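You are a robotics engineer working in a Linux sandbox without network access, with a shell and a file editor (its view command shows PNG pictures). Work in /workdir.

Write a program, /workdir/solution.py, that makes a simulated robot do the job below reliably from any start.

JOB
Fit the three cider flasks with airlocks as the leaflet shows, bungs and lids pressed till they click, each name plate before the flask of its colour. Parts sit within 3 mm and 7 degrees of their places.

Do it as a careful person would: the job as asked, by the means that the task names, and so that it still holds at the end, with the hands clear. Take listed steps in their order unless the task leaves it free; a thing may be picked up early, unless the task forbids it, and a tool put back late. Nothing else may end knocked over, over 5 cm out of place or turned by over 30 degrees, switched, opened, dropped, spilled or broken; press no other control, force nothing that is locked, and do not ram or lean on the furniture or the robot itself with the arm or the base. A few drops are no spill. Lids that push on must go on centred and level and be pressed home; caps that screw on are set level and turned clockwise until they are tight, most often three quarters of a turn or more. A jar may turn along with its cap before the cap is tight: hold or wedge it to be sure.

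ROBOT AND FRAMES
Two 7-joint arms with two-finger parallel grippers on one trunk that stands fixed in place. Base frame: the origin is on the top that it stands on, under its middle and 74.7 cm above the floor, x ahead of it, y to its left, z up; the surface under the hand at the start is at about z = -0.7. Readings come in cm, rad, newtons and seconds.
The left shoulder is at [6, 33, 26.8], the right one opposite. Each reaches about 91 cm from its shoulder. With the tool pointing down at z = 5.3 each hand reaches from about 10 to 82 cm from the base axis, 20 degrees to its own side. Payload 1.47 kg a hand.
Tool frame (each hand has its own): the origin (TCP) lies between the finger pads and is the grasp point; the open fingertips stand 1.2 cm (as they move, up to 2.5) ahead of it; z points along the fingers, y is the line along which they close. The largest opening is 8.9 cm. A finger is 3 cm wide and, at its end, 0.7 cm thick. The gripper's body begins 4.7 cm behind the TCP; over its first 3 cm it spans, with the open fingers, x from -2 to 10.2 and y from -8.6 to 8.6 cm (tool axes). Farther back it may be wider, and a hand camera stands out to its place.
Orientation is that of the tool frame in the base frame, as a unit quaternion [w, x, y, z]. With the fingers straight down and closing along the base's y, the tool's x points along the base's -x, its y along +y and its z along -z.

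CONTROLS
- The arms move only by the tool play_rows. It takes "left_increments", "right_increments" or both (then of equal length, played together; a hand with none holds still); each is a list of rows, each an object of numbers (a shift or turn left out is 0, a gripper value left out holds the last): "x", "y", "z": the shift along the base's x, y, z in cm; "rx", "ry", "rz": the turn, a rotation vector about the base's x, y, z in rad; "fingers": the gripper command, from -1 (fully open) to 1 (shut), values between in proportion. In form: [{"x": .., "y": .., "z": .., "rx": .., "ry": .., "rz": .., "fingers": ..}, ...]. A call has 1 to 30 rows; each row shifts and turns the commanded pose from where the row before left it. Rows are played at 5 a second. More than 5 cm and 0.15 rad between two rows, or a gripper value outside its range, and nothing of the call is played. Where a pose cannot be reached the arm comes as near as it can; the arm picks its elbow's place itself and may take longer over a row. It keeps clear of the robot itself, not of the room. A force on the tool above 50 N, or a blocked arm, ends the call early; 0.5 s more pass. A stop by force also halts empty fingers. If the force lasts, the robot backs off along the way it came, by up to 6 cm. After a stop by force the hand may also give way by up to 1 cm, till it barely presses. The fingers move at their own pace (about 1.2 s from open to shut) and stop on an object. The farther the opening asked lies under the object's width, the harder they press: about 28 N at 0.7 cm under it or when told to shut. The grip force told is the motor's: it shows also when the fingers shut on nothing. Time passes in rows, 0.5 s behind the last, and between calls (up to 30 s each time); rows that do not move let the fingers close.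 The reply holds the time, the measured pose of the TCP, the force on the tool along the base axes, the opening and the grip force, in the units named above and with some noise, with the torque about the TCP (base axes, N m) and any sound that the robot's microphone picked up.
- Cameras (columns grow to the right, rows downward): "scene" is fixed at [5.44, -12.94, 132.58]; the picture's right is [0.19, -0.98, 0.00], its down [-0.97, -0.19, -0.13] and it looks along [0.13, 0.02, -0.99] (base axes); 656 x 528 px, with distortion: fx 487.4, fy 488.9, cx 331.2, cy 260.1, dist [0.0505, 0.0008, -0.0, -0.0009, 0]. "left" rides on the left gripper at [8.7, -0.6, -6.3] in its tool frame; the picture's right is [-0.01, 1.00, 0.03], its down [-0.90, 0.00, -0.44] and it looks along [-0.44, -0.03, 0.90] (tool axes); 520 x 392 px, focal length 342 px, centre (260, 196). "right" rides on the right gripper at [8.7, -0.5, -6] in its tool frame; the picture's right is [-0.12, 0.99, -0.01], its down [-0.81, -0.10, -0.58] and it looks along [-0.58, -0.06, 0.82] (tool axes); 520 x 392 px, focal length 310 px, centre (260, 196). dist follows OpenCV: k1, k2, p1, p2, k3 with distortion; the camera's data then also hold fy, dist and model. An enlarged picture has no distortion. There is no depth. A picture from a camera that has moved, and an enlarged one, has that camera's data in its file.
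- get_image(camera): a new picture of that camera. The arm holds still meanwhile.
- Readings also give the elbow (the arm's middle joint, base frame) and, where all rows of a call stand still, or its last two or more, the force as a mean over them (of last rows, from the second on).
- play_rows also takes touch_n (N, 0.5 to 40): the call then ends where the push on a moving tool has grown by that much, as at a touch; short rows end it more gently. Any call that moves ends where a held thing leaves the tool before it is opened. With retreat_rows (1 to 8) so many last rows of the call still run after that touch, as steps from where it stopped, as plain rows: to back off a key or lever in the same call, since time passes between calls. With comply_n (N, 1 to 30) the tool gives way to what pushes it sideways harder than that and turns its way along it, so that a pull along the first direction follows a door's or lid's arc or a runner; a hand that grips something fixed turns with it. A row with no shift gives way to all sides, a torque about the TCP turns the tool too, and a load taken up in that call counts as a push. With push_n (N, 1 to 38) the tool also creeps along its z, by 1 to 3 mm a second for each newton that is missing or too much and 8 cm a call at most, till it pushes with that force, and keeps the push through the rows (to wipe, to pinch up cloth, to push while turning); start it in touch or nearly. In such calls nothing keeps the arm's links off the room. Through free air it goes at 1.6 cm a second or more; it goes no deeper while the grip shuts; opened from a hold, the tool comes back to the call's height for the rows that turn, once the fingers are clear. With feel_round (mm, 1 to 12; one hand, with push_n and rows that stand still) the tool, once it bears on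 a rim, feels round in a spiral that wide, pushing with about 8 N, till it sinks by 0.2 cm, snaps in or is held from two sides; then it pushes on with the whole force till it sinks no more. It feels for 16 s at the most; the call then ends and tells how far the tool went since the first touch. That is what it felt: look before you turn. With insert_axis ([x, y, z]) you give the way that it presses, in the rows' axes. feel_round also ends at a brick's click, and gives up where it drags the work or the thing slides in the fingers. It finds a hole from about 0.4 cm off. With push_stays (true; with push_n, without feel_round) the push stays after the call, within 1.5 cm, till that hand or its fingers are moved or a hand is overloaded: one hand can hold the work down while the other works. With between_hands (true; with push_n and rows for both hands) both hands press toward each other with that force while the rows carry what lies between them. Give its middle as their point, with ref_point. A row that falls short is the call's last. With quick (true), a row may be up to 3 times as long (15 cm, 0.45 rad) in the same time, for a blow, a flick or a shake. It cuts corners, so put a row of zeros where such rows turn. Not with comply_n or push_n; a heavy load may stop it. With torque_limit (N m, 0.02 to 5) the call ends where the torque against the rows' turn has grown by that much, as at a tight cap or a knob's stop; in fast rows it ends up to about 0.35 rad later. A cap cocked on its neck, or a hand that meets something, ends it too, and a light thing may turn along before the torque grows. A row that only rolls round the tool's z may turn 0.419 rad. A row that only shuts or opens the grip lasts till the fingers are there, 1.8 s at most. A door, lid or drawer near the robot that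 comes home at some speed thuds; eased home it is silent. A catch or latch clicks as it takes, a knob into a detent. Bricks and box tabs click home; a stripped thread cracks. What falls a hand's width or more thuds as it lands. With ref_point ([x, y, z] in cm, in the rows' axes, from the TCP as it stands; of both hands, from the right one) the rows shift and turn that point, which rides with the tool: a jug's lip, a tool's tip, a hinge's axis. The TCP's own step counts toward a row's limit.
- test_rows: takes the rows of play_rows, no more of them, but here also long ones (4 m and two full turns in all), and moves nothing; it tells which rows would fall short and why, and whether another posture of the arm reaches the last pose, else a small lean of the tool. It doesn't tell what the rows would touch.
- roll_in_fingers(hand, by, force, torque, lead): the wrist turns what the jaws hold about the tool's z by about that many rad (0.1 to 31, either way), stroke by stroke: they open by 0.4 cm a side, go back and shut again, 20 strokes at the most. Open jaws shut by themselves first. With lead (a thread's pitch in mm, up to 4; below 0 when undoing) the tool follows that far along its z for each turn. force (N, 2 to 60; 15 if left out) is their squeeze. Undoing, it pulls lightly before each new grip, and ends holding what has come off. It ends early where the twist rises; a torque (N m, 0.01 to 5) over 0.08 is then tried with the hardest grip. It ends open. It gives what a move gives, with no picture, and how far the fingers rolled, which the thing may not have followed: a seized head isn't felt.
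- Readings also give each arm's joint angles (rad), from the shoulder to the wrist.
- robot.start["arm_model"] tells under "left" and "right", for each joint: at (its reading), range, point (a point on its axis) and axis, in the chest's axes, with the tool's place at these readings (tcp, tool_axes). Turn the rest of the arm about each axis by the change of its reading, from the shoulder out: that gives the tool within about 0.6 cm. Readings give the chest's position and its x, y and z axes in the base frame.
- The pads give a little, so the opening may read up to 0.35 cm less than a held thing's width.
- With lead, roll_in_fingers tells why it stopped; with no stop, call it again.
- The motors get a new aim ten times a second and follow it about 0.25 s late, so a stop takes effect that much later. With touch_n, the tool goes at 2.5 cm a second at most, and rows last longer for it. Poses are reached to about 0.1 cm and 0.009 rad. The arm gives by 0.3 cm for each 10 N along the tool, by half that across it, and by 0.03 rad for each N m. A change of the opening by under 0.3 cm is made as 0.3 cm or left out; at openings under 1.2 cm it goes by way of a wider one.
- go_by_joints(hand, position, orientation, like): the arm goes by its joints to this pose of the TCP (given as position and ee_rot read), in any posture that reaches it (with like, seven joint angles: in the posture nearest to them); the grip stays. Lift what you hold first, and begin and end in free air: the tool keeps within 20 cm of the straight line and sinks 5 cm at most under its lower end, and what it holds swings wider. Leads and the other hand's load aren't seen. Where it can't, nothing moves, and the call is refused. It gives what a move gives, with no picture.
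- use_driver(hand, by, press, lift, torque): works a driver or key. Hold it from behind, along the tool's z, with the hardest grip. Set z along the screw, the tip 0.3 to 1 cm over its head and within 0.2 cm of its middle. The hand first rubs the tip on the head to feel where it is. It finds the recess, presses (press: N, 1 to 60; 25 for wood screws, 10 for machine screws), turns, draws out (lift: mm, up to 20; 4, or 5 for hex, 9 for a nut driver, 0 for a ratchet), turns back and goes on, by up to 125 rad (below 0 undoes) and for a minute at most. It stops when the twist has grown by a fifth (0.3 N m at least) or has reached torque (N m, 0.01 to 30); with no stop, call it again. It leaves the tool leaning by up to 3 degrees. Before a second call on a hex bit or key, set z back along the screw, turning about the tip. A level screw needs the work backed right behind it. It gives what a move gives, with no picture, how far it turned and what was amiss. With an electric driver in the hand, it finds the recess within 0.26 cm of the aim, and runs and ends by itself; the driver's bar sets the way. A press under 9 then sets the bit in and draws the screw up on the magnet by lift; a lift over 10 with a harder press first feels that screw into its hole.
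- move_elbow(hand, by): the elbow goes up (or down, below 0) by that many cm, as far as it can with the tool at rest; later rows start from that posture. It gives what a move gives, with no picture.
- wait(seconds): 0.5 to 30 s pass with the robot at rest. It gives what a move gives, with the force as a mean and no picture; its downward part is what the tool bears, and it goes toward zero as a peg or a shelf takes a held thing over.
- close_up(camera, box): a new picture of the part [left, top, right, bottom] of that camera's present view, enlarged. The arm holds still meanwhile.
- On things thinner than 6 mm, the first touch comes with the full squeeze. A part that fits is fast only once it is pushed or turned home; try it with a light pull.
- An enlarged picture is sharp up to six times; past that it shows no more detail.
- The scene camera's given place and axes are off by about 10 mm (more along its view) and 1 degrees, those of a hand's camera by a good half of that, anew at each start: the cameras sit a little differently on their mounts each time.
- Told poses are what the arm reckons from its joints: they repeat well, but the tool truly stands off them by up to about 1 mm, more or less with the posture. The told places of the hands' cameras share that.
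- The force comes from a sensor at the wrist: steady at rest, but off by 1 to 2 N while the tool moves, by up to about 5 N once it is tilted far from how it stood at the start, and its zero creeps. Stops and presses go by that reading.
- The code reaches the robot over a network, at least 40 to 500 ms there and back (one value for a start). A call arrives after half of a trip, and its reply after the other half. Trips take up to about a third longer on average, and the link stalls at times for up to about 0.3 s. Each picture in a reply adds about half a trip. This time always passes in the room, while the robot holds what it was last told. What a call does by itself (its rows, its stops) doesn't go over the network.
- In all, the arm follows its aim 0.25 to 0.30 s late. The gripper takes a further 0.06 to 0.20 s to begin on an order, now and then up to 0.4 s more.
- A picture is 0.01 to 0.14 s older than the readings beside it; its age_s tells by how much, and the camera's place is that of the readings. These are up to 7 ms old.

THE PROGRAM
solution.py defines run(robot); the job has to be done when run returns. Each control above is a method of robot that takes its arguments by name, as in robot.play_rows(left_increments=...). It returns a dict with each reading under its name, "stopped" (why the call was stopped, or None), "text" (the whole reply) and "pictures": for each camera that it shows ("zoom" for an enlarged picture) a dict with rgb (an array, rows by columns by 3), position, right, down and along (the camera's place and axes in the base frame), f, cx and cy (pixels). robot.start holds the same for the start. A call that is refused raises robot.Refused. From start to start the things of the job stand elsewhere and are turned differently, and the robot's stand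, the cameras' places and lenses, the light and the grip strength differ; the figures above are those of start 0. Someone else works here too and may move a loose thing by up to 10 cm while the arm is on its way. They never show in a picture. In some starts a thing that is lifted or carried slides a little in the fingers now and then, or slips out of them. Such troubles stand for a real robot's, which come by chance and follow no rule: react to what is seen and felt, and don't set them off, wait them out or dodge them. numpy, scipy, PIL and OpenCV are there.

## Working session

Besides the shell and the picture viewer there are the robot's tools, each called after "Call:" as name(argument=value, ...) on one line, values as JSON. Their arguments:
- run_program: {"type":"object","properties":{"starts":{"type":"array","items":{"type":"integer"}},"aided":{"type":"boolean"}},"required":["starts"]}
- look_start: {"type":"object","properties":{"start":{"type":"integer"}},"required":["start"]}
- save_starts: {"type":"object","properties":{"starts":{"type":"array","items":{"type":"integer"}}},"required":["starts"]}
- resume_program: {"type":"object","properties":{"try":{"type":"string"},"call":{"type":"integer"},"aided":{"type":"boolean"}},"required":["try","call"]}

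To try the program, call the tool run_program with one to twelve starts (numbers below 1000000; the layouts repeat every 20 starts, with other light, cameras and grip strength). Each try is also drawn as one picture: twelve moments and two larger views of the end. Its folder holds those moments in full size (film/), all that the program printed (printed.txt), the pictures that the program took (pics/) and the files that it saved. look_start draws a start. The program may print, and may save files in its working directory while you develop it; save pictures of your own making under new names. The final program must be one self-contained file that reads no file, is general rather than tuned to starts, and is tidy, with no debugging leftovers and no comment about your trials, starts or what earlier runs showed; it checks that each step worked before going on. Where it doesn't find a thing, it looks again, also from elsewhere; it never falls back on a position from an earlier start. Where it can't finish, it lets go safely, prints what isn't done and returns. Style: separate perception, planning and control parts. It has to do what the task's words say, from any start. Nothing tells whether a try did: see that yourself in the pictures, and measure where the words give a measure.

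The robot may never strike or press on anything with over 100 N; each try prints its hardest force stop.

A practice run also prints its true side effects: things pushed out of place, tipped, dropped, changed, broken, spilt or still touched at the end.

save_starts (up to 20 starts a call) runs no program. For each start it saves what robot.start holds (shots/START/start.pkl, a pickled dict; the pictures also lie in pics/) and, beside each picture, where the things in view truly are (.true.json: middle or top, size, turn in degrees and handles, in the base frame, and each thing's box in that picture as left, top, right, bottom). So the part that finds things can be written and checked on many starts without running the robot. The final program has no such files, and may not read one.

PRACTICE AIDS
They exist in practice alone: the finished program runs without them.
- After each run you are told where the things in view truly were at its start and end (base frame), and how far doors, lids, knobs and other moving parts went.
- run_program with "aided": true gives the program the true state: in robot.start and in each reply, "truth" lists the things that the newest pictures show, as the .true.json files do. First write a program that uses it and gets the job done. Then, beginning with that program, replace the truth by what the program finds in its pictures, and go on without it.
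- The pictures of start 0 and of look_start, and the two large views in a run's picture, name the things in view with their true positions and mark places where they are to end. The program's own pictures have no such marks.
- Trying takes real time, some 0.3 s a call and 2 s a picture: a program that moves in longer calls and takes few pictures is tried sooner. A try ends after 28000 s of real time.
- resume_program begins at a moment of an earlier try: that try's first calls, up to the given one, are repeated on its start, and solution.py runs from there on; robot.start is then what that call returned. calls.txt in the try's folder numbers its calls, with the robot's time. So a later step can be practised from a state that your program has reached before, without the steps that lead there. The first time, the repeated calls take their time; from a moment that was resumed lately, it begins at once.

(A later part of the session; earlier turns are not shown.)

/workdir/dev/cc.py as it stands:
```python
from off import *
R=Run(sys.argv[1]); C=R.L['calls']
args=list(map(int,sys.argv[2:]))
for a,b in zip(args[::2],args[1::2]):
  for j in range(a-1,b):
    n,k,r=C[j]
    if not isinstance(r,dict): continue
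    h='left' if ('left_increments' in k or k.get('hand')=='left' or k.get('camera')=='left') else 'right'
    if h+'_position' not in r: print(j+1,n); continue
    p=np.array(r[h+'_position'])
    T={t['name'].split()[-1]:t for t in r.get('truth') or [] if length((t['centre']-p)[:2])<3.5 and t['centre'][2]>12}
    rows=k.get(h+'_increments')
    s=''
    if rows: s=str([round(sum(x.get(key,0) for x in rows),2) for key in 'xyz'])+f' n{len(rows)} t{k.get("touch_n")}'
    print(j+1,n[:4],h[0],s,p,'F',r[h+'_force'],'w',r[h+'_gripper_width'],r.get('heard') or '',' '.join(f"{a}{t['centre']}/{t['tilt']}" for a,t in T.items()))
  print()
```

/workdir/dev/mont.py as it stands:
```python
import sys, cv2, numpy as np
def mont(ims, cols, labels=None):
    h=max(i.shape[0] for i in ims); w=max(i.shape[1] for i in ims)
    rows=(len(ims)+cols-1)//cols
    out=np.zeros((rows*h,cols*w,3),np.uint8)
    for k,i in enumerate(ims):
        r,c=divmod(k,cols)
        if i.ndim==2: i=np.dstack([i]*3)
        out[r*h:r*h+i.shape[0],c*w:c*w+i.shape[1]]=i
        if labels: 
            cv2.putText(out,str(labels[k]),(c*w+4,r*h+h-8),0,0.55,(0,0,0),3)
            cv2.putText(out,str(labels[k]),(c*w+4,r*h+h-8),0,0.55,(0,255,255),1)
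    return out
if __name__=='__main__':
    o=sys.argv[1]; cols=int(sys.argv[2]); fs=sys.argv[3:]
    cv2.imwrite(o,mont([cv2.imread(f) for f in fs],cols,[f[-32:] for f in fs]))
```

```bash
cd /workdir/dev; head -50 ../runs/044_start130/printed.txt | cut -c1-230; echo; head -60 ../runs/044_start131/printed.txt | cut -c1-230; python liddrop.py 044
```

```text
   4    8 calibrate [34.02  4.06 -2.34] 0.941 0.69 
   4    8 find_rack rack@[34.02  4.06  5.99]/0 (3s)
   8   18 look_at [34.02  4.06  5.99] [('right', array([ 7.78,  4.23, 43.71]))] 
  10   23 look_at [34.02  4.06  5.99] [('right', array([ 33.92, -25.46,  41.14]))] 
  13   27 look_at [34.02  4.06  5.99] [('right', array([60.44,  4.06, 43.51]))] 
  15   30 look_at [34.02  4.06  5.99] [('right', array([33.98, 15.92, 50.38]))] 
  20   38 look_at [34.02  4.06  5.99] [('left', array([ 7.61,  4.33, 43.76]))] 
  24   43 look_at [34.02  4.06  5.99] [('left', array([ 40.69, -17.16,  46.4 ]))] 
  26   45 look_at [34.02  4.06  5.99] [('left', array([60.41,  3.85, 43.83]))] 
  28   49 look_at [34.02  4.06  5.99] [('left', array([34.12, 16.05, 50.49]))] 
  28   49 calibrate [33.69  4.26 -0.56] 0.930 0.70 
  28   49 match_plates [red name plate yellow name plate green name plate] 
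  28   49 take_stock views 10 missing [('cup', 1), ('airlock rest', 1)] doubt [cup@[93.38  5.2   3.11]/164 airlock rest@[63.25  2.13  2.06]/90 bung@[50.72 -2.24  1.35]/90] (47s)
  32   84 look_at [93.38  5.2   3.11] [('left', array([85.64, 10.43, 48.93]))] 
  32   84 take_stock views 11 missing [('airlock rest', 1)] doubt [airlock rest@[63.25  2.13  2.06]/90] (11s)
  34   98 look_at [63.25  2.13  2.06] [('left', array([60.08, 10.81, 47.96]))] 
  34   98 take_stock views 12 missing [('airlock rest', 1)] doubt [airlock rest@[83.58 21.42  2.06]/90] (2s)
  # joints off 38 right [ 0.2   0.92  2.05  1.06  1.27  2.52 -0.43] [ 0.09  0.61  1.57  1.05  1.81  2.84 -0.44] None
  # joints off 39 right [ 0.7   1.27  2.71  1.61 -0.1   1.85 -0.94] [ 0.12  0.94  2.49  1.59  0.36  1.92 -1.44] None
  41  118 look_at [-32.6  -41.13   0.44] [('right', array([-39.57, -36.22,  46.3 ]))] (3s)
  41  118 take_stock views 13 missing [('airlock rest', 1)] doubt [airlock rest@[83.58 21.42  2.06]/90] (2s)
  41  118 look_at [83.58 21.42  2.06] [] (17s)
  41  118 take_stock views 13 missing [('airlock rest', 1)] doubt [airlock rest@[83.58 21.42  2.06]/90] (2s)
  43  150 look_at [-32.33   0.87   0.44] [('right', array([-52.96,  -2.37,  42.14]))] (8s)
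  43  150 take_stock views 14 missing [] doubt [] (2s)
  44  155 set_fingers 2.00 -> 1.95 0.0 
  45  160 set_fingers 2.00 -> 1.95 0.0 
  46  166 set_fingers 2.00 -> 1.95 0.1 
  46  166 next_transfer ======== right yellow name plate@[16.67 17.45  2.18]/0 w0.7 tilt 38->38 seat True (5s)
  47  177 set_fingers 2.04 -> 2.01 0.1 
Setback: the right arm has no free way.
  47  177 next_transfer ======== right yellow name plate@[16.67 17.45  2.18]/0 w4.5 tilt 0->0 seat True (5s)
  48  189 set_fingers 5.77 -> 5.81 0.0 
Setback: the right arm has no free way.
  48  189 next_transfer ======== left yellow name plate@[16.67 17.45  2.18]/0 w0.7 tilt 38->38 seat True (6s)
  49  199 set_fingers 2.04 -> 1.95 0.2 
Setback: the right arm has no free way.
  49  199 next_transfer ======== left yellow name plate@[16.67 17.45  2.18]/0 w0.7 tilt 38->38 seat True (6s)
  50  210 set_fingers 2.04 -> 1.95 0.1 
Setback: the right arm has no free way.
  50  210 next_transfer ======== left yellow name plate@[16.67 17.45  2.18]/0 w0.7 tilt 38->38 seat True (6s)
  51  222 set_fingers 2.04 -> 1.95 0.0 
Setback: the right arm has no free way.
  51  222 next_transfer ======== left yellow name plate@[16.67 17.45  2.18]/0 w0.7 tilt 38->38 seat True (6s)
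  52  233 set_fingers 2.04 -> 1.95 0.0 
Setback: the right arm has no free way.
  52  233 next_transfer ======== left red name plate@[ 9.98 14.39  2.18]/0 w4.5 tilt 30->30 seat True (6s)
  53  246 set_fingers 5.77 -> 5.78 0.0 
Setback: the right arm has no free way.
  53  246 next_transfer ======== left red name plate@[ 9.98 14.39  2.18]/0 w4.5 tilt 30->30 seat True (6s)

   4    8 calibrate [37.83 -0.15  1.95] 0.989 0.65 
   4    8 find_rack rack@[37.83 -0.15 10.71]/0 (3s)
  # joints off 5 right [ 0.   -0.1   0.    1.    0.    2.01  0.  ] [ 0.15 -0.1  -0.12  1.   -0.02  2.    0.02] None
   7   16 look_at [37.83 -0.15 10.71] [('left', array([11.37,  0.97, 48.64]))] 
   9   19 look_at [37.83 -0.15 10.71] [('left', array([ 31.  , -21.22,  51.31]))] 
  11   21 look_at [37.83 -0.15 10.71] [('left', array([64.34, -1.12, 48.6 ]))] 
  13   25 look_at [37.83 -0.15 10.71] [('left', array([38.35, 11.77, 55.42]))] 
  17   35 look_at [37.83 -0.15 10.71] [('right', array([11.72,  0.91, 48.23]))] 
  19   41 look_at [37.83 -0.15 10.71] [('right', array([ 36.81, -29.53,  45.73]))] 
  21   44 look_at [37.83 -0.15 10.71] [('right', array([59.78, -0.02, 50.87]))] 
  23   47 look_at [37.83 -0.15 10.71] [('right', array([38.32, 11.63, 54.91]))] 
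  23   47 calibrate [36.83 -0.11 -0.2 ] 1.010 0.64 
  23   47 match_plates [red name plate yellow name plate green name plate] 
  23   47 take_stock views 10 missing [('bung', 1), ('bell', 1)] doubt [bell@[84.37  1.86  1.62]/0] (41s)
  # joints off 24 right [ 0.   -0.1   0.    1.    0.    2.01  0.  ] [-0.13 -0.1   0.1   1.    0.02  2.   -0.01] None
  27   84 look_at [84.37  1.86  1.62] [('left', array([81.4 , 10.4 , 46.24]))] 
  27   84 take_stock views 11 missing [('bung', 1)] doubt [] (19s)
  # joints off 31 right [-1.49 -1.09  1.16  1.04  0.31  2.58  0.34] [-1.42 -0.9   1.41  1.06  0.2   2.53  0.59] None
  35  121 look_at [-31.07 -43.04   0.8 ] [('right', array([-47.96, -30.55,  40.32]))] (2s)
  35  121 take_stock views 12 missing [('bung', 1)] doubt [] (18s)
  40  156 look_at [-28.08  26.89   0.8 ] [('right', array([-24.02,  16.28,  55.96]))] (7s)
  40  156 take_stock views 13 missing [] doubt [] (17s)
  41  176 set_fingers 2.00 -> 2.00 0.0 
  42  180 set_fingers 2.00 -> 2.04 0.0 
  43  183 set_fingers 2.00 -> 2.04 0.1 
  43  183 next_transfer ======== right yellow name plate@[ 1.08 10.89  2.72]/0 w4.9 tilt 0->0 seat True (5s)
  44  191 set_fingers 6.16 -> 6.16 0.1 
Setback: the right arm has no free way.
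  44  191 next_transfer ======== right yellow name plate@[ 1.08 10.89  2.72]/0 w4.9 tilt 8->8 seat True (5s)
  45  200 set_fingers 6.16 -> 6.16 0.1 
  48  205 follow_up yellow name plate@[ 1.34 10.74  2.72]/0 err[ 0.04 -0.06 -0.18]/0 share 0.67 like 0.63 losses 0 
  50  209 has_stayed True 
  53  214 set_fingers 3.66 -> 4.84 27.8 
Setback: the right arm has no free way.
  60  229 find_held moved [-0.03 -0.02 -0.03] 0.3deg err[-0.03 -0.08 -0.16]/0 
  62  233 sink 4.0 -> 0.06 side [-0.05  0.01] clicks 0 
  63  234 set_fingers 5.56 -> 5.52 0.1 
  66  239 next_transfer ======== right yellow name plate@[ 1.34 10.74  2.72]/0 w0.8 tilt 38->38 seat True (6s)
  67  247 set_fingers 2.11 -> 2.16 0.1 
Setback: the right arm has no free way.
  67  247 next_transfer ======== right yellow name plate@[ 1.34 10.74  2.72]/0 w0.8 tilt 45->45 seat True (6s)
  68  256 set_fingers 2.11 -> 2.16 0.2 
  71  262 follow_up yellow name plate@[ 1.23 10.68  2.72]/0 err[-0.07 -0.12 -0.18]/0 share 0.87 like 0.73 losses 0 
  73  266 has_stayed True 
  76  271 set_fingers -0.39 -> 0.80 28.3 
Setback: the right arm has no free way.
  83  285 find_held moved [0. 0. 0.] 0.0deg err[-0.14 -0.04 -0.27]/0 
  85  289 sink 4.0 -> -0.04 side [0.06 0.04] clicks 0 
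  86  291 set_fingers 1.51 -> 1.53 0.2 
  89  296 next_transfer ======== right yellow name plate@[ 1.23 10.68  2.72]/0 w0.8 tilt 38->38 seat True (6s)
  90  303 set_fingers 2.11 -> 2.11 0.2 
Setback: the right arm has no free way.
  90  303 next_transfer ======== right yellow name plate@[ 1.23 10.68  2.72]/0 w4.9 tilt 0->0 seat True (6s)
  91  313 set_fingers 6.16 -> 6.12 0.2 
Setback: the right arm has no free way.
  91  313 next_transfer ======== left red name plate@[16.55 14.55  2.72]/0 w0.8 tilt 38->38 seat True (4s)
  92  320 set_fingers 2.11 -> 2.04 0.1 
Setback: the right arm has no free way.
  92  320 next_transfer ======== left red name plate@[16.55 14.55  2.72]/0 w0.8 tilt 38->38 seat True (4s)
  93  327 set_fingers 2.11 -> 2.04 0.1 
133 398 l s1.04 t +0 w4.29 lid [-0.00 -0.00] 0 fall 0.6 bell [+0.08 -0.07] shift [+0.00 +0.00] 0 end [+0.00 +0.00]
133 431 l s1.04 t +0 w4.44 lid [+0.03 -0.04] 0 fall 0.7 bell [+0.09 -0.04] shift [+0.00 +0.00] 0 end [+0.09 -0.04]
133 485 r s1.04 t +0 w3.88 lid [-0.02 +0.00] 1 fall 0.5 bell [+0.07 +0.08] shift [+0.00 +0.00] 0 end [+0.07 +0.08]
134 473 r s1.00 t +0 w4.40 lid [+0.02 -0.01] 1 fall 0.5 bell [+0.00 +0.00] shift [-0.09 -0.04] 0 end [-0.04 +0.09]
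```

View /workdir/runs/044_start130/film.png

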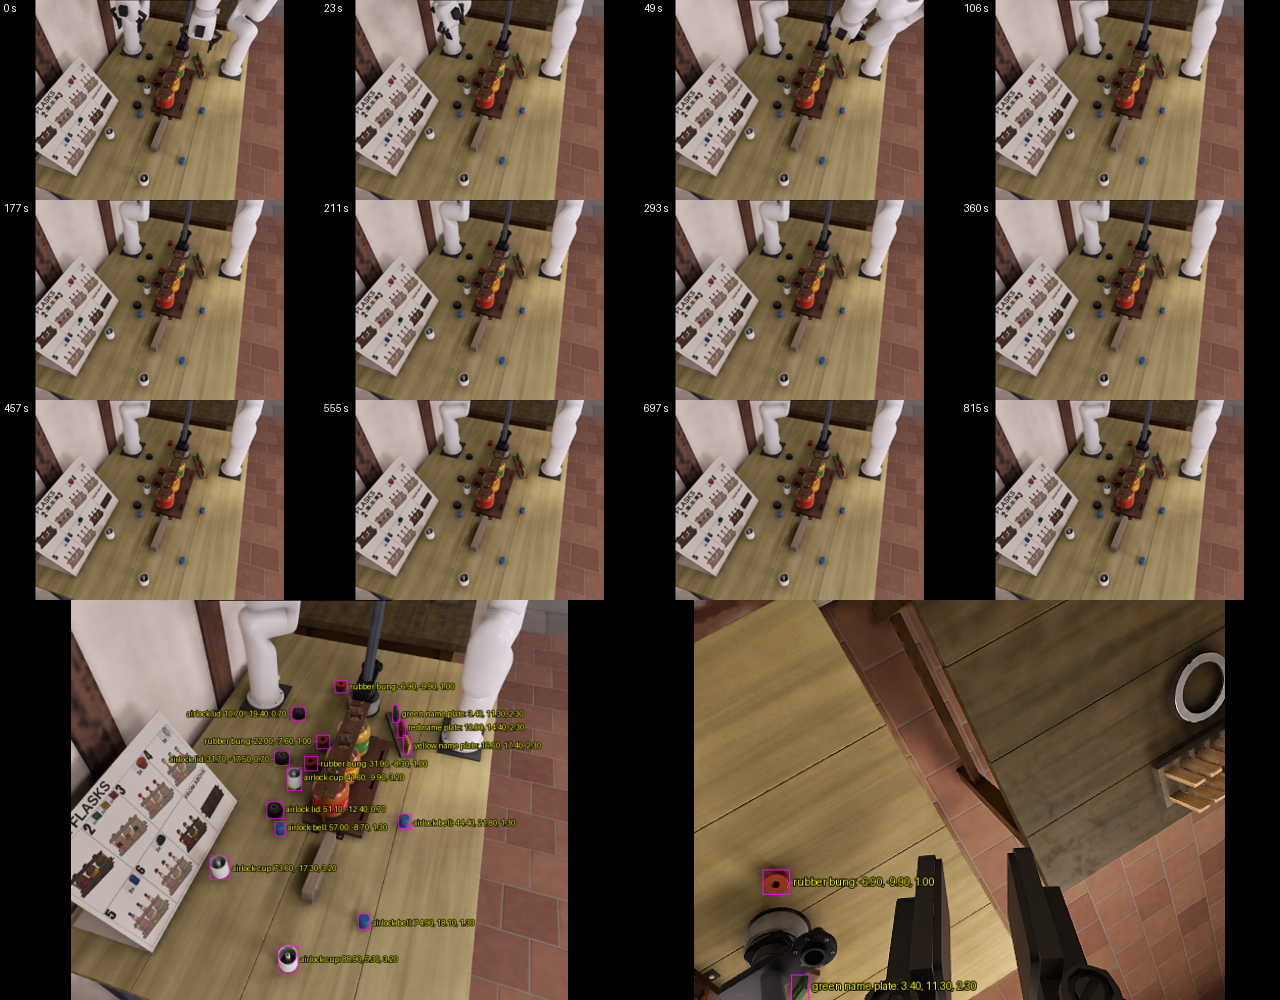

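```bash
cd /workdir/dev; cat off.py | head -120; python cc.py 044_start130 28 46; python cc.py 044_start131 23 62
```

```text
import sys,pickle,time,glob,re; sys.path.insert(0,'/workdir/dev')
from lib import *
import lib
from mont import mont
np.set_printoptions(suppress=True,precision=2,linewidth=170)
def load(run,sel=None):
    L=pickle.load(open(run+'/log.pkl','rb')); A={s:Arm(s,L['start']) for s in('left','right')}; V=[]; T={}
    for i,l in enumerate(L['log']):
        if sel is not None and i not in sel: continue
        for a in A.values(): a.read(l['state'])
        a=A[l['cam']]; o=A['left' if l['cam']=='right' else 'right']
        v=View(l['pic'],a,np.vstack([MAST,a.link_spheres(a.posture),o.spheres(o.posture)])); v.tag=l['tag']; v.truth=l.get('truth'); v.state=l['state']; V.append(v)
        for t in l.get('truth') or []: T[t['name'],tuple(np.round(t['centre'][:2]))]=t
    return A,V,list(T.values())
def draw(v,things,screens=(),k=1,mask=False):
    im=cv2.resize(v.rgb[...,::-1].astype(np.uint8),None,fx=k,fy=k,interpolation=cv2.INTER_CUBIC if k>1 else cv2.INTER_AREA)
    if mask: cv2.drawContours(im,cv2.findContours(cv2.resize(np.uint8(np.isfinite(v.robot_distance)),None,fx=k,fy=k),1,1)[0],-1,(255,255,0),1)
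    for t in things:
        if t is None: continue
        if not any(s.spacing for s in t.shape.solids): P=t.to_world(np.linspace((-100,0,0),(100,0,0),200))
        else: P,_=t.edges(v.eye)
        P=P[v.shows(P,[s for s in screens if s is not t])]
        for u in (v.project(P)+.5)*k-.5: cv2.circle(im,tuple(np.int32(u*16).tolist()),12 if k>1 else 8,(255,0,255),-1,cv2.LINE_AA,4)
    return im
def crop(v,t,things,size=200,screens=()):
    c=v.project(t.middle); r=max(12,1.35*t.radius*v.focal/length(t.middle-v.eye)); k=size/2/r
    M=np.array([[k,0,size/2-k*c[0]],[0,k,size/2-k*c[1]]]); im=cv2.warpAffine(v.rgb[...,::-1].astype(np.uint8),M,(size,size),flags=cv2.INTER_CUBIC)
    for t in things:
        P,_=t.edges(v.eye); P=P[v.shows(P,[s for s in (*screens,v.fingers) if s.shape is not t.shape])]
        for u in v.project(P)@M[:,:2].T+M[:,2]: cv2.circle(im,tuple(np.int32(u*16).tolist()),10,(255,0,255),-1,cv2.LINE_AA,4)
    return im
def err(a): s,t=difference(np.eye(4),a.mount_error); return np.r_[s,np.degrees(t)]
def yaw(t): return np.degrees(np.arctan2(t.pose[1,0],t.pose[0,0]))
def save(ims,cols,labels=None,f='a'): cv2.imwrite(f'/workdir/tmp/{f}.jpg',mont(ims,cols,labels))
NAMES={'airlock cup':CUP,'airlock bell':BELL,'rubber bung':BUNG,'airlock lid':LID,'red name plate':PLATES[0],'yellow name plate':PLATES[1],'green name plate':PLATES[2],'slotted block':BLOCK,'airlock rest':REST}
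SCALES={0:1.065,1:.923,2:.981,3:.959,4:1.013,5:1.032,6:.933,7:.928,8:.959,9:1.076,10:.928,11:1.004,12:.946,13:1.047,14:1.0,15:1.043,16:1.0,17:.975,18:.969,19:1.004}
def true_things(T,s):
    out=[]
    for t in T:
        if t['name'] in NAMES and t['tilt']<3:
            out.append(Thing(NAMES[t['name']],shifted((*t['centre'][:2],t['foot_top_z'][0]))@turned(Z,np.radians(t['yaw'])),s))
    return out
def surveys(): return sorted(glob.glob('/workdir/runs/01[234]_*'),key=lambda r:int(r.split('start')[-1])%20)
def thing_of(t,s,table):
    n=t['name']; Y_=turned(Z,np.radians(t['yaw']))
    if n=='leaflet': return Thing(LEAFLET,shifted((*t['centre'][:2],table))@Y_@shifted((0,-t['size'][1]/2,0)),t['size'][0]/43)
    sh=NAMES[n]
    return Thing(sh,shifted(t['centre'])@Y_@turned(X,np.radians(t['tilt']))@shifted(-s*sh.middle),s)
def true_world(n,run=None):
    A,V,T=load(run or surveys()[n]); P,s,E=pickle.load(open('/workdir/data/racks.pkl','rb'))[n]
    for k in A: A[k].mount_error=E[k]
    w=World(Thing(RACK,P,s)); w.fixtures=[Thing(WALL,P),Thing(MAST_FOOT,np.eye(4))]+[Thing(ARM_FOOT,shifted((*a.shoulder[:2],0))) for a in A.values()]
    dz=w.table-np.median([t['foot_top_z'][0] for t in T if 'plate' not in t['name']])
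    for t in T:
        th=thing_of(t,s,w.table-dz); th.pose=shifted(dz*Z)@th.pose; w.loose.append(th)
    return w,A,V
def tilt(g): return int(round(np.degrees(np.arccos(np.clip(-g.pose[2,2],-1,1))*(1 if g.pose[2,0]<0 else -1))))
SH={s.name:s for s in (RACK,BLOCK,REST,LEAFLET,ARM_FOOT,WALL,*KINDS)}
def full_world(n):
    """true world, completed by found furniture and the found direction of lying cups"""
    w,A,V=true_world(n)
    for name,P,s in pickle.load(open(f'/workdir/data/found{n}.pkl','rb')):
        t=Thing(SH[name],P,s)
        if t.shape not in KINDS and w.missing(t.shape) and (n,t.shape)!=(14,REST): w.loose.append(t)
        for p in w.parts(CUP):
            if t.shape is CUP and not is_upright(p) and length(p.middle-t.middle)<1.5 and p.pose[:3,2]@P[:3,2]<0: p.pose=shifted(p.middle)@turned(Z,np.pi)@shifted(-p.middle)@p.pose
    for a in A.values(): a.parking=parking(w,a)
    return w,A,V
SH[MAST_FOOT.name]=MAST_FOOT
def replay(run,call):
    """world as last dumped before a call, the arms, and the views by call number"""
    run=glob.glob(f'/workdir/runs/{run}*')[0]; L=pickle.load(open(run+'/log.pkl','rb')); A,V,_=load(run); W=L['worlds']; D=W[max([k for k in W if k<=call] or [min(W)])]
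    mk=lambda t:Thing(SH[t[0]],t[1],t[2]); w=World(mk(D['rack'])); w.loose=[mk(t) for t in D['loose']]
    w.fixtures=[Thing(ARM_FOOT,shifted((*a.shoulder[:2],0))) for a in A.values()]+[Thing(MAST_FOOT,np.eye(4)),Thing(WALL,w.rack.pose)]
    for n,i in D['fitted']: w.fitted[SH[n],i]=w.seat(SH[n],i)
    st=[c[2] for c in L['calls'][:call] if 'left_position' in c[2]][-1]
    for k,a in A.items(): a.mount_error=D['mount'][k]; a.parking=parking(w,a); a.read(st)
    return w,A,{int(v.tag[1:]):v for v in V},L
def calls(L,a,b):
    for i in range(a,b+1):
        n,k,r=L['calls'][i-1]
        if n=='get_image' or isinstance(r,str): print(i,n,r if isinstance(r,str) else ''); continue
        h=k.get('hand') or ('left' if 'left_increments' in k else 'right'); rows=k.get(h+'_increments',[])
        print(i,n[:4],h[0],len(rows),np.array([sum(x.get(c,0) for x in rows) for c in 'xyz']),{a:b for a,b in k.items() if a in('touch_n','push_n')},'t',r['t'],r[h+'_position'],'F',r[h+'_force'],'w',r[h+'_gripper_width'],r[h+'_gripper_force'],(r['stopped'] or '')[:90],r.get('heard',''))
def tl(p): return int(round(np.degrees(np.arccos(p.pose[2,2].clip(-1,1)))))
class Run:
    """lazy access to a traced run"""
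    def __init__(s,run):
        s.dir=glob.glob(f'/workdir/runs/{run}*')[0]; s.L=L=pickle.load(open(s.dir+'/log.pkl','rb')); s.txt=open(s.dir+'/printed.txt').read()
        s.A={k:Arm(k,L['start']) for k in('left','right')}; s.logs={int(l['tag'][1:]):l for l in L['log']}
    def world(s,call):
        W=s.L['worlds']; D=W[max([k for k in W if k<=call] or [min(W)])]; mk=lambda t:Thing(SH[t[0]],t[1],t[2]); w=World(mk(D['rack'])); w.loose=[mk(t) for t in D['loose']]
        w.fixtures=[Thing(ARM_FOOT,shifted((*a.shoulder[:2],0))) for a in s.A.values()]+[Thing(MAST_FOOT,np.eye(4)),Thing(WALL,w.rack.pose)]
        for n,i in D['fitted']: w.fitted[SH[n],i]=w.seat(SH[n],i)
        for k,a in s.A.items(): a.mount_error=D['mount'][k]
        return w
    def arms(s,call):
        w=s.world(call); st=[c[2] for c in s.L['calls'][:call] if 'left_position' in c[2]][-1]
        for a in s.A.values(): a.parking=parking(w,a); a.read(st)
        return list(s.A.values())
    def view(s,c):
        l=s.logs[c]
        for a in s.A.values(): a.read(l['state'])
        a=s.A[l['cam']]; o=s.A['left' if l['cam']=='right' else 'right']
        v=View(l['pic'],a,np.vstack([MAST,a.link_spheres(a.posture),o.spheres(o.posture)])); v.truth=l.get('truth'); return v
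    def pics(s,cs,cols=3,k=.8): save([cv2.resize(s.logs[c]['pic']['rgb'][...,::-1],None,fx=k,fy=k,interpolation=cv2.INTER_AREA) for c in cs],cols,cs)
    def lines(s,name): return [(int(m[1]),SH[m[2]],np.array(m[3].split(),float),int(m[4])) for m in re.finditer(rf'^ *(\d+) +\d+ {name} (.*?)@\[(.*?)\]/(\d+)',s.txt,re.M)]
28 get_image
29 go_b l  [60.76  5.69 40.93] F [0.0, -0.3, -0.2] w 8.88  
30 go_b l  [74.56  8.76 34.32] F [-0.1, -0.5, 0.2] w 8.88  
31 go_b l  [83.55 10.26 37.64] F [0.1, -0.9, -0.2] w 8.88  
32 get_image
33 go_b l  [57.01 10.27 36.95] F [-0.1, -0.8, 0.3] w 8.88  
34 get_image
35 go_b l  [51.76 57.69 51.23] F [0.1, -0.4, 0.1] w 8.88  
36 go_b l  [12.84 71.21 62.39] F [0.2, -0.2, -0.1] w 8.88  
37 go_b r  [ 2.94  6.36 54.66] F [-0.3, -0.6, -0.4] w 8.88  
38 go_b r  [ 19.55 -20.79  72.15] F [-0.5, -1.0, -0.3] w 8.88  
39 go_b r  [ -6.69 -18.92  62.85] F [-0.2, -0.4, -0.1] w 8.88  
40 go_b r  [-34.54 -35.08  36.51] F [-0.3, -0.2, -0.2] w 8.88  
41 get_image
42 go_b r  [-44.75  -2.74  34.71] F [-0.2, -0.2, -0.2] w 8.88  
43 get_image
44 play l [0, 0, 0] n2 tNone [12.75 71.17 62.47] F [0.0, 0.0, 0.0] w 1.95  
45 play l [0, 0, 0] n2 tNone [12.75 71.17 62.48] F [0.2, 0.0, -0.2] w 1.95  
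46 play l [0, 0, 0] n2 tNone [12.75 71.17 62.48] F [0.3, -0.1, -0.3] w 1.95  

23 get_image
24 go_b r  [ 43.42 -33.06  61.65] F [-0.2, 0.5, -0.4] w 8.88  
25 go_b l  [59.34 63.64 52.05] F [0.9, 1.2, 0.6] w 8.88  
26 go_b l  [78.01  9.12 36.76] F [0.7, -0.1, 0.7] w 8.88  
27 get_image
28 go_b l  [59.16 63.82 51.91] F [0.7, 1.5, 1.0] w 8.88  
29 go_b l  [12.99 71.83 62.86] F [0.4, 0.4, 0.1] w 8.88  
30 go_b r  [ 25.68 -20.38  64.21] F [0.0, 0.3, -0.4] w 8.88  
31 go_b r  [29.93 -7.68 44.29] F [-0.5, 0.3, -0.4] w 8.88  
32 go_b r  [  4.69 -36.62  62.42] F [-0.3, 0.3, -0.6] w 8.88  
33 go_b r  [-20.54 -14.2   44.17] F [0.2, 0.5, -0.8] w 8.88  
34 go_b r  [-40.49 -32.65  35.07] F [0.0, 0.2, -0.4] w 8.88  
35 get_image
36 go_b r  [-43.54 -30.75  72.71] F [0.1, 0.3, -0.8] w 8.88  
37 go_b r  [ -1.04 -27.52 105.63] F [0.8, -0.1, -0.6] w 8.88  
38 go_b r  [ 1.3  21.72 91.55] F [-0.3, 0.7, -1.0] w 8.88  
39 go_b r  [-20.22  19.71  48.08] F [-0.1, 0.3, -0.2] w 8.88  
40 get_image
41 play r [0, 0, 0] n2 tNone [-20.24  19.72  48.08] F [-0.3, 0.2, -0.4] w 2.0  
42 play l [0, 0, 0] n2 tNone [12.87 71.86 62.87] F [0.5, 0.8, -0.4] w 2.04  
43 play l [0, 0, 0] n2 tNone [12.88 71.86 62.87] F [0.5, 0.8, -0.6] w 2.04  
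44 play r [0, 0, 0] n2 tNone [-20.24  19.72  48.07] F [-0.3, 0.4, -0.4] w 6.16  
45 play r [0, 0, 0] n2 tNone [-20.24  19.72  48.07] F [-0.3, 0.2, -0.4] w 6.16  
46 go_b r  [ 0.87 11.9  37.19] F [0.0, 0.3, -0.6] w 6.16  
47 play r [-0.02, 0.01, -21.96] n8 tNone [ 0.83 11.85 15.26] F [-0.5, 0.4, -0.8] w 6.16  
48 get_image
49 play r [0.49, -1.0, -7.09] n15 t4.0 [ 1.29 10.79  8.25] F [0.0, 0.6, -1.2] w 6.16  
50 get_image
51 play r [0.04, 0.0, -0.55] n2 t4.0 [ 1.37 10.87  7.67] F [-0.1, 0.5, -0.7] w 6.16  
52 play r [-0.04, -0.08, -1.87] n4 t4.0 [ 1.3  10.76  5.74] F [0.4, 1.0, -0.5] w 6.16  
53 play r [0, 0, 0] n2 tNone [ 1.32 10.78  5.76] F [-0.3, 0.4, 0.2] w 4.84  
54 play r [0.05, 0.09, 1.91] n1 tNone [ 1.35 10.85  7.7 ] F [-0.1, 0.7, -0.7] w 4.84  
55 play r [-0.52, 1.0, 7.56] n3 tNone [ 0.88 11.85 15.17] F [-0.2, 0.3, -0.7] w 4.84  plate[0.8, 11.8, 12.3]/0
56 play r [-0.01, 0.05, 22.02] n8 tNone [ 0.75 11.95 37.28] F [0.0, 0.4, -1.0] w 4.84  plate[0.8, 11.9, 34.4]/0
57 go_b r  [ 0.79 11.93 37.16] F [-0.3, 0.6, -0.9] w 4.84  plate[0.8, 11.9, 34.3]/0
58 play r [0.3, -0.18, -21.93] n8 tNone [ 1.14 11.73 15.24] F [0.2, -0.1, -0.6] w 4.84  plate[1.1, 11.7, 12.4]/0
59 play r [0.19, -0.94, -7.54] n16 t4.0 [ 1.32 10.79  7.71] F [-0.1, 0.2, -0.7] w 4.84  
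60 get_image
61 play r [0.01, 0.03, -0.08] n1 tNone [ 1.26 10.83  7.63] F [-0.3, 0.2, -0.7] w 4.84  
62 play r [0.0, 0.0, -2.7] n11 t4.0 [ 1.28 10.83  5.79] F [-0.3, 0.4, 0.0] w 4.84  
```

```bash
cd /workdir; cat src/15_robot.py; cat src/27_parts.py
```

```text
# ======================================================================================
# Models: the robot
# ======================================================================================

FULL_OPENING = 8.88
PAD_WIDTH = 3.1
PAD_GIVE = 0.19  # how much less than the width of a held part the opening reads
EDGE_ON_WIDTH = 1.5  # of a held part that is thinner than this, the camera sees only an edge


def beads(start, end, radius, count):
    """A row of spheres, each a centre and a radius."""
    return np.column_stack([np.linspace(start, end, count), np.full(count, radius)])


# The links of the right arm, pointing straight up, from its shoulder; each with the joint before it.
# The left arm is its mirror image.
LINKS = (
    (0, beads((0, 0, -8), (0, 0, -4), 5.2, 2)),
    (0, beads((0, 0, 0), (0, 0, 0), 6.2, 1)),
    (0, beads((0, 3.5, -3.5), (0, 3.5, -3.5), 5.0, 1)),
    (1, beads((0, 6.5, 0), (0, 7.5, 9), 5.0, 3)),
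    (1, beads((0, 4.5, 12), (0, 0, 18), 5.0, 3)),
    (2, beads((0.5, 0, 23), (5.25, 1, 29.3), 4.9, 3)),
    (3, beads((5.25, -3, 29.3), (5.25, -7, 29.3), 4.9, 2)),
    (3, beads((1, -7, 32), (-2.5, -2, 41), 4.9, 3)),
    (4, beads((-2.5, 0, 45), (-2.5, 0, 49), 4.5, 2)),
    (4, beads((-2.5, -4, 54), (-2.5, -6, 63.5), 4.0, 3)),
    (5, beads((-2.5, -2, 63.5), (-2.5, 1, 63.5), 4.4, 2)),
    (5, beads((-10.1, 0, 62), (-10.1, 0, 71), 4.4, 4)),
)
MAST = np.vstack([beads((-2, 0, 14), (-14, 0, 72), 3.0, 16), beads((-14, 0, 80), (-14, 0, 80), 8.5, 1)])
MAST_FOOT = Shape("foot of the mast", [drum(11.2, (-1, 4.0)), drum(9.0, (4.0, 9.0)),
                                       box((-16.0, 7.5), around(0, 5.6), (8.2, 11.4))])
ARM_FOOT = Shape("foot of an arm", [box((-9.6, 8.3), around(0, 13.4), (-1, 0)), drum(12.6, (0, 1.6)),
                                    drum(9.8, (1.6, 17.0)), box((-11.0, 0), around(0, 5.0), (0, 8.0))])
# The robot lets no hand come nearer to the foot of an arm than this.
ARM_GUARD = Shape("guard", [drum(13.5, (-1, 10.5), x=1.9), drum(14.8, (-1, 19.0))])


def finger_swing(opening):
    """The angle of the parallel links that carry a finger."""
    return np.arcsin((opening / 2 - 0.9) / 5.5)


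def fingertip(opening):
    """How far the fingertips stand ahead of the TCP."""
    return 5.5 * np.cos(finger_swing(opening)) - 3.0


def finger_shape(opening):
    """The two fingers in the tool frame."""
    half, tip = opening / 2, fingertip(opening)
    solids = []
    for side in (-1, 1):
        solids.append(box(around(0, PAD_WIDTH), (side * half, side * (half + 0.7)), (tip - 4.6, tip)))
        solids.append(box(around(0, 1.8), (side * (half + 0.1), side * (half + 1.35)), (tip - 5.4, tip - 0.9)))
    return Shape("fingers", solids)


def hand_spheres(opening, mount):
    """Spheres that cover the gripper and its camera, in the tool frame."""
    half, tip, swing = opening / 2, fingertip(opening), finger_swing(opening) + 0.5
    knuckle = np.array([0, 3.5 + 4.7 * np.sin(swing), 4.7 * np.cos(swing) - 9.1])
    side = np.vstack(
        [beads((x, half + 0.35, tip - 0.35), (x, half + 0.35, tip - 4.2), 0.37, 5) for x in (-1.2, 1.2)]
        + [beads((0, half + 0.35, tip - 0.35), (0, half + 0.35, tip - 0.35), 0.37, 1),
           beads((0, half + 0.7, tip - 1.5), (0, half + 0.7, tip - 3.5), 0.7, 3),
           beads((0, half + 1.1, tip - 4.6), (0, half + 2.6, tip - 6.1), 0.9, 2),
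           beads(knuckle, (0, 3.5, -9.1), 0.8, 4),
           beads((0, 2.6, -7.2), (0, 2.6, -9.5), 2.6, 2)])
    lens = carried(mount, (0, 0, -2.3))
    return np.vstack([side, side * (1, -1, 1, 1),
                      beads((0, 0, -7.0), (0, 0, -7.0), 2.5, 1),
                      beads((0, 0, -11.5), (0, 0, -17), 4.2, 3),
                      beads((-3.7, 0, -9.5), (-3.7, 0, -10.3), 2.1, 2),
                      beads(lens, lens, 2.5, 1),
                      beads((4.5, 0, -11.7), (7.5, 0, -9.8), 0.9, 3)])


def carried_spheres(pose, spheres):
    centres = carried(pose, spheres[:, :3])
    return np.concatenate([centres, np.broadcast_to(spheres[:, 3:], centres.shape[:-1] + (1,))], axis=-1)


def camera_pose(picture):
    return from_axes([picture["right"], picture["down"], picture["along"]], picture["position"])


class Arm:
    """The kinematics of an arm, its camera's mount and its latest readings."""

    def __init__(self, side, start):
        self.side = side
        self.read(start)
        model, chest = start["arm_model"][side], np.array(start["chest position"])
        self.lowest, self.highest = np.transpose(model["range"])
        undone, axes, pivots = np.eye(4), [], []
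        for point, axis, angle in zip(model["point"], model["axis"], model["at"]):
            pivots.append(carried(undone, chest + point))
            axes.append(unit(undone[:3, :3] @ axis))
            undone = shifted(pivots[-1]) @ turned(axes[-1], -angle) @ shifted(-pivots[-1]) @ undone
        self.axes, self.pivots, self.shoulder = np.array(axes), np.array(pivots), pivots[0]
        self.senses = np.sign(self.axes.sum(axis=1))
        self.upright_tool = undone @ from_axes(model["tool_axes"], chest + model["tcp"])
        self.twists = np.zeros((7, 4, 4))
        self.twists[:, :3, :3] = np.cross(np.eye(3), self.axes[:, None])
        self.twists[:, :3, 3] = np.cross(self.pivots, self.axes)
        self.mount = inverse(self.tool) @ camera_pose(start["pictures"][side])
        self.mount_error = np.eye(4)
        self.parking = self.posture
        self.shunned = []  # postures in which a step has lately failed
        self.way_back = []  # the tool poses by which it has come down from cruise level
        self.load = None  # the part in its fingers, in the tool frame

    def read(self, reply):
        w, x, y, z = reply[f"{self.side}_ee_rot"]
        turn = Rotation.from_quat([x, y, z, w]).as_rotvec()
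        self.tool = shifted(reply[f"{self.side}_position"]) @ turned(turn)
        self.posture = np.array(reply[f"{self.side}_joint angles"])
        self.opening = float(np.clip(reply[f"{self.side}_gripper_width"], 0, FULL_OPENING))
        self.is_gripping = reply[f"{self.side}_gripper_force"] > 4 and self.opening > 0.3

    @property
    def heading(self):
        """How far inward the hand stands from straight ahead of the shoulder, in degrees."""
        x, y, _ = self.tool[:3, 3] - self.shoulder
        return np.degrees(np.arctan2(y, x)) * self.senses[0]

    def frames(self, postures):
        """How each link is displaced from where it is when the arm points straight up."""
        angles = np.asarray(postures)[..., None, None]
        frames = np.eye(4) + np.sin(angles) * self.twists + (1 - np.cos(angles)) * (self.twists @ self.twists)
        for joint in range(1, 7):
            frames[..., joint, :, :] = frames[..., joint - 1, :, :] @ frames[..., joint, :, :]
        return frames

    def tool_at(self, postures):
        return self.frames(postures)[..., 6, :, :] @ self.upright_tool

    def link_spheres(self, postures):
        frames = self.frames(postures) @ shifted(self.shoulder)
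        mirror = (1, self.senses[0], 1, 1)
        return np.concatenate([carried_spheres(frames[..., joint, :, :], row * mirror) for joint, row in LINKS], -2)

    def spheres(self, posture):
        hand = carried_spheres(self.tool_at(posture), hand_spheres(self.opening, self.mount))
        return np.vstack([self.link_spheres(posture), hand])

    def slack(self, postures):
        """How far the joint nearest to the end of its range is from it."""
        return np.minimum(postures - self.lowest, self.highest - postures).min(axis=-1)

    def follow(self, posture, poses):
        """The postures of least joint motion along tool poses, or None if one is out of reach."""
        postures = []
        for pose in poses:
            for _ in range(8):
                frames = self.frames(posture)
                tool = frames[6] @ self.upright_tool
                shift, turn = difference(tool, pose)
                error = np.concatenate([shift / 30, turn])
                if length(error) < 2e-3:
                    break
                axes = np.einsum("jab,jb->ja", frames[:, :3, :3], self.axes)
                pivots = np.einsum("jab,jb->ja", frames[:, :3, :3], self.pivots) + frames[:, :3, 3]
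                rates = np.hstack([np.cross(axes, tool[:3, 3] - pivots) / 30, axes])
                step = rates @ np.linalg.solve(rates.T @ rates + 1e-3 * np.eye(6), error)
                posture = posture + step / max(1.0, np.abs(step).max() / 0.15)
            else:
                return None
            postures.append(posture)
        return np.array(postures)

    def solve(self, poses, swivels=24):
        """Postures that reach tool poses, each with the index of its pose.

        The last joint is sampled; the other six then follow in closed form.
        """
        upper, fore = self.pivots[3] - self.shoulder, self.pivots[4] - self.pivots[3]
        hands = np.asarray(poses) @ inverse(self.upright_tool)
        x, y, _ = (carried(inverse(hands), self.shoulder) - self.pivots[6]).T
        index, swivel, wrist_side, shoulder_side = (
            grid.ravel() for grid in np.meshgrid(np.arange(len(hands)), full_circle(swivels), (-1, 1), (-1, 1)))
        q7 = swivel - np.arctan2(y, x)[index]
        wrists = hands[index] @ shifted(self.pivots[6]) @ turned(Z, -q7) @ shifted(-self.pivots[6])
        span = carried(wrists, self.pivots[4]) - self.shoulder
        bend = (length(span) ** 2 - upper @ upper - fore @ fore) / (2 * length(upper) * length(fore))
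        q4 = np.arctan2(upper[0], upper[2]) - np.arctan2(fore[0], fore[2]) + np.arccos(np.clip(bend, -1, 1))
        in_forearm = carried(turned(Y, -q4), upper) + fore
        x, y, z = np.einsum("nba,nb->an", wrists[:, :3, :3], span)
        lean = in_forearm[:, 2] / np.hypot(x, z)
        q6 = wrist_side * np.arccos(np.clip(lean, -1, 1)) - np.arctan2(x, z)
        q5 = np.arctan2(0, in_forearm[:, 0]) - np.arctan2(y, x * np.cos(q6) + z * np.sin(q6))
        rest = wrists @ turned(Y, -q6) @ turned(Z, -q5) @ turned(Y, -q4)
        q1 = np.arctan2(shoulder_side * rest[:, 1, 2], shoulder_side * rest[:, 0, 2])
        q2 = shoulder_side * np.arccos(np.clip(rest[:, 2, 2], -1, 1))
        q3 = np.arctan2(shoulder_side * rest[:, 2, 1], -shoulder_side * rest[:, 2, 0])
        postures = wrapped(np.column_stack([q1, q2, q3, q4, q5, q6, q7]) * self.senses)
        valid = (np.abs(bend) < 1) & (np.abs(lean) < 1) & (self.slack(postures) > 0)
        return postures[valid], index[valid]


# ======================================================================================
# Perception: finding the parts
# ======================================================================================

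LEAST_LIKENESS = 0.2
GOOD_LIKENESS = 0.38
SURE_LIKENESS = 0.52
MOUTH_DARKNESS = 0.5  # how much darker than its rim the mouth of a bell is at least


def on_bench(view, world):
    """The pixels that show where a part can lie, or one that is not known yet."""
    rays = view.rays
    spots = view.eye + rays * ((world.table + 1 - view.eye[2]) / np.minimum(rays[..., 2:], -0.05))
    inside = world.over_bench(spots)
    tall = [thing for thing in world.screens() if thing.shape not in (BLOCK, REST, RACK)]
    return inside & view.uncovered([*tall, replace(world.rack, shape=Shape("flasks", RACK.solids[1:]))])


def colour_chances(view, world):
    """For each kind, the chance that a pixel has its colour and not that of the wood or of anything else."""
    def odds(tint, spread):
        return np.exp(-0.5 * length((tints - np.float32(tint)) / np.float32(spread)) ** 2)

    if not view.chances:
        tints, bench = view.tints, on_bench(view, world)
        wood = np.median(tints[bench] if bench.mean() > 0.02 else tints.reshape(-1, 3), axis=0)
        against = odds(wood, (0.07, 0.1, 0.45)) + 0.02
        view.chances = {kind: 1 - against / (against + odds(kind.tint + wood * Z, kind.tint_spread)) for kind in KINDS}
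    return view.chances


def likeness(part, views, world):
    """How well the views agree with a part's edges and colour, from 0 to 1."""
    inside, beside = [[0.0]], [[0.0]]
    for view in views:
        chances, seen = colour_chances(view, world)[part.shape], view.uncovered([])
        rim = int(view.zoom(part)) + 2
        inside.append(chances[seen & view.silhouette([part])])
        beside.append(chances[seen & view.silhouette([part], rim) & ~view.silhouette([part], 1)])
    colour = np.concatenate(inside).mean() * ramp(np.concatenate(beside).mean(), 1.1, 0.3)
    return support(part, views, world.things()) * np.sqrt(colour)


def likely_spots(kind, views, masks, world):
    """Places over the bench where the views show a patch of a kind's colour."""
    frame, cells = shifted(MAP_CORNER + (world.table + 0.6 * kind.height) * Z), tuple(2 * MAP_SIZE)
    patches, weights = [], []
    for view, mask in zip(views, masks):
        plan = view.seen_from_above(colour_chances(view, world)[kind] * mask, frame, cells, 0.5)
        patches.append(np.maximum(cv2.GaussianBlur(plan, (0, 0), 3.0) - 1.5 * cv2.blur(plan, (25, 25)), 0))
        weights.append(view.seen_from_above(mask, frame, cells, 0.5))
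    scores = mean_of_views(patches, weights) + 0.3 * np.max(patches, axis=0) - 0.04
    return [carried(frame, (column / 2, row / 2, 0)) for row, column in peaks_of(scores, 12, 9)]


def attitudes(kind):
    """The ways in which a part can rest, in groups that differ in tilt; the upright ones come first."""
    if not kind.is_round:
        return [turned(Z, full_circle(9) / 2), turned(Z, full_circle(3) / 4) @ turned(X, -np.pi / 2)]
    return [turned(Z, full_circle(10 if tilt % 180 else 1)) @ turned(X, -np.radians(tilt)) for tilt in (0, *kind.tilts)]


def best_views(thing, views, world, share=0.6):
    """The three sharpest views that show a good share of a thing."""
    views = sorted(views, key=lambda view: -view.zoom(thing))
    showing = (view for view in views
               if view.shows(thing.corners).any() and share_shown(thing, [view], world.things()) > share)
    return list(itertools.islice(showing, 3))


def name_upright(plate, views):
    """A fallen plate, turned about its middle so that its name reads the right way up."""
    face = np.mgrid[-1.9:2:0.1, 0:1, -1.9:2:0.1].reshape(3, -1).T
    ink = np.zeros(len(face))
    for view in views:
        points = plate.to_world(face + plate.shape.middle + np.copysign(0.4, plate.to_local(view.eye)[1]) * Y)
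        colours = sampled(view.rgb, view.project(points)[None])[0]
        ink += length(colours - np.median(colours, axis=0))
    spins = turned(Y, full_circle(4))
    heights = face @ spins[:, :3, 2].T + plate.shape.middle[2]
    return turned_over(plate, spins[np.argmax(ink @ ramp(np.abs(heights - NAME_HEIGHT), 0.9, 0.3))])


def mouth_at_foot(bell, views):
    """A bell, turned end for end if that puts its foot where the views show its dark mouth."""
    rings, evidence = np.multiply.outer((0.4, 1.1), level_direction(full_circle(16))), 0.0
    for view in views:
        facing = unit(view.eye - bell.middle) @ bell.pose[:3, 2]
        colours = sampled(view.rgb, view.project(bell.to_world(rings + BELL.height * (facing > 0) * Z)))
        middle, rim = np.median(tints_of(colours)[..., 2], axis=1)
        evidence += facing * ramp(abs(facing), 0.2, 0.5) * (rim - middle - MOUTH_DARKNESS)
    return turned_over(bell, turned(X, np.pi)) if evidence > 0 else bell


def right_way_round(part, views):
    """Settles which end of a part is which, where its outline does not tell."""
    if part.shape is BELL:
        return mouth_at_foot(part, views)
    return part if part.shape.is_round or is_upright(part) else name_upright(part, views)


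def accounts(kind, spot, views, world):
    """For each tilt at which a part can rest, the one that best fits the views near a spot, and its likeness."""
    size = world.rack.scale
    views = best_views(resting(kind, size, np.eye(4), world.floor_at(spot), spot), views, world)
    for group in attitudes(kind) if views else ():
        in_block = not kind.is_round and group[0, 2, 2] > 0.5
        floors = {world.table + BLOCK_FLOOR} if in_block else {world.table, world.floor_at(spot)}
        guesses = [resting(kind, size, attitude, floor, spot) for attitude in group for floor in floors]
        part, _ = best_fit(guesses, views, world.things(), sliding(0.9, 0.2 if len(group) > 1 else 0.0))
        if share_shown(part, views, world.things()) > 0.5:
            part = right_way_round(part, views)
            yield part, likeness(part, views, world)


def propped_up(guesses, views, world):
    """The best account of a part that lies askew on something or leans against it, and its likeness.

    Its height is left as guessed unless there are several views.
    """
    rise = 0.8 * (len(views) > 1)
    raised = [replace(guess, pose=shifted(height * Z) @ guess.pose) for guess in guesses for height in {0, 2 * rise}]
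    part, _ = best_fit(raised, views, world.things(), freedom([0.8 * X, 0.8 * Y, rise * Z], 0.25 * np.eye(3)))
    part = right_way_round(part, views)
    return part, likeness(part, views, world) * (part.corners[:, 2].min() > world.table - 0.4)


def part_at(kind, spot, views, world):
    """The part of a kind that the views show near a spot, and its likeness.

    In doubt it stands upright, unless something has gone missing nearby.
    """
    may_have_fallen = world.has_loss_near(spot)
    best, score, guesses = None, 0.0, []
    for part, like in accounts(kind, spot, views, world):
        guesses.append(part)
        if like > (1.3 if best and is_upright(best) and not may_have_fallen else 1.0) * score:
            best, score = part, like
        if score > SURE_LIKENESS and not may_have_fallen:
            break
    if may_have_fallen and LEAST_LIKENESS / 2 < score < SURE_LIKENESS:
        views = best_views(best, views, world)
        part, like = propped_up(guesses, views, world) if len(views) > 1 else (None, 0.0)
        if like > max(1.3 * score, GOOD_LIKENESS):
            return part, like
    return best, score


def parts_at_seats(kind, views, world):
    """The parts of a kind that lie on seats over which something has been lost, each with its likeness."""
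    found = {}
    for flask in range(len(FLASK_XS)):
        seat = world.seat(kind, flask)
        if (kind, flask) not in world.fitted and any(length((seat.middle - loss)[:2]) < 6 for loss in world.losses):
            if seen := best_views(seat, views, world, 0.4):
                part, like = propped_up([seat], seen, world)
                found |= {part: like} if like > LEAST_LIKENESS else {}
    return found


def explained(part, others, views):
    """Whether most of what the views show of a part is accounted for by others."""
    bodies = [view.silhouette([part]) for view in views]
    shared = sum((body & view.silhouette(others)).sum() for body, view in zip(bodies, views))
    return shared >= 0.45 * np.sum(bodies)


def find_parts(kinds, views, world):
    """The parts of some kinds that the views show besides the known ones, each with its likeness, the surest first."""
    masks = [on_bench(view, world) for view in views]
    found, kept = {}, {}
    for kind in sorted(kinds, key=lambda kind: (not kind.is_round, kind is CUP)):
        found |= parts_at_seats(kind, views, world)
        for spot in likely_spots(kind, views, masks, world):
            if not any(like > SURE_LIKENESS and length(part.middle - spot) < 2.5 for part, like in found.items()):
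                part, like = part_at(kind, spot, views, world)
                if like > LEAST_LIKENESS:
                    found[part] = like
    for part in sorted(found, key=found.get, reverse=True):
        if not explained(part, [*kept, *world.parts(*KINDS)], best_views(part, views, world, 0.4)):
            kept[part] = found[part]
    return kept


def furniture_guesses(shape, views, world):
    """Poses in which the leaflet, the block or the rest might stand."""
    size, screens = world.rack.scale, world.screens()
    if shape is BLOCK:
        return [Thing(BLOCK, at_level(plate.pose, world.table) @ shifted(slot * size * X), size)
                for plate in world.parts(*PLATES) if is_upright(plate) for slot in BLOCK_SLOTS]
    masks = [view.uncovered(screens) for view in views]
    if shape is LEAFLET:
        model = resting(LEAFLET, 1.0, world.rack.pose, world.table)
        guesses = outline_matches(model, views, masks, np.radians(np.arange(-30, 31, 3)))
    else:
        models = [resting(REST, size, turned(X, roll), world.table) for roll in (0, np.pi / 2)]
        guesses = itertools.chain(*zip(*(outline_matches(model, views, masks) for model in models)))
    return [guess for guess in guesses if world.over_bench(0.7 * guess.corners + 0.3 * guess.middle).all()][:10]


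def overlap(thing, other):
    return min(other.distance(thing.corners).min(), thing.distance(other.corners).min()) < -1


def find_furniture(shape, views, world):
    """The best match for the leaflet, the block or the rest, with its likeness; a single sight counts less."""
    found, screens = {}, world.screens()
    for guess in furniture_guesses(shape, views, world):
        if seen := best_views(guess, views, world, 0.3 if shape is LEAFLET else 0.5):
            thing, score = best_fit([guess], seen, screens, sliding(1.2, 0.05, growth=0.04 * (shape is LEAFLET)), 1.5)
            if not any(overlap(thing, other) for other in screens):
                found[thing] = score * (0.7 if shape is LEAFLET or len(seen) == 1 else 1.0)
    return dict(sorted(found.items(), key=lambda pair: -pair[1])[:1])


def take_stock(world, views):
    """Adds to the world what the views surely show. Returns the doubtful things, the likeliest first."""
    found = {}
    for shapes in ([LEAFLET], KINDS, [BLOCK], [REST]):
        if wanted := [shape for shape in shapes if world.missing(shape)]:
            found |= find_parts(wanted, views, world) if shapes is KINDS else find_furniture(*wanted, views, world)
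            world.admit([thing for thing, like in found.items() if like > GOOD_LIKENESS])
    return [thing for thing in sorted(found, key=found.get, reverse=True) if found[thing] <= GOOD_LIKENESS]
```

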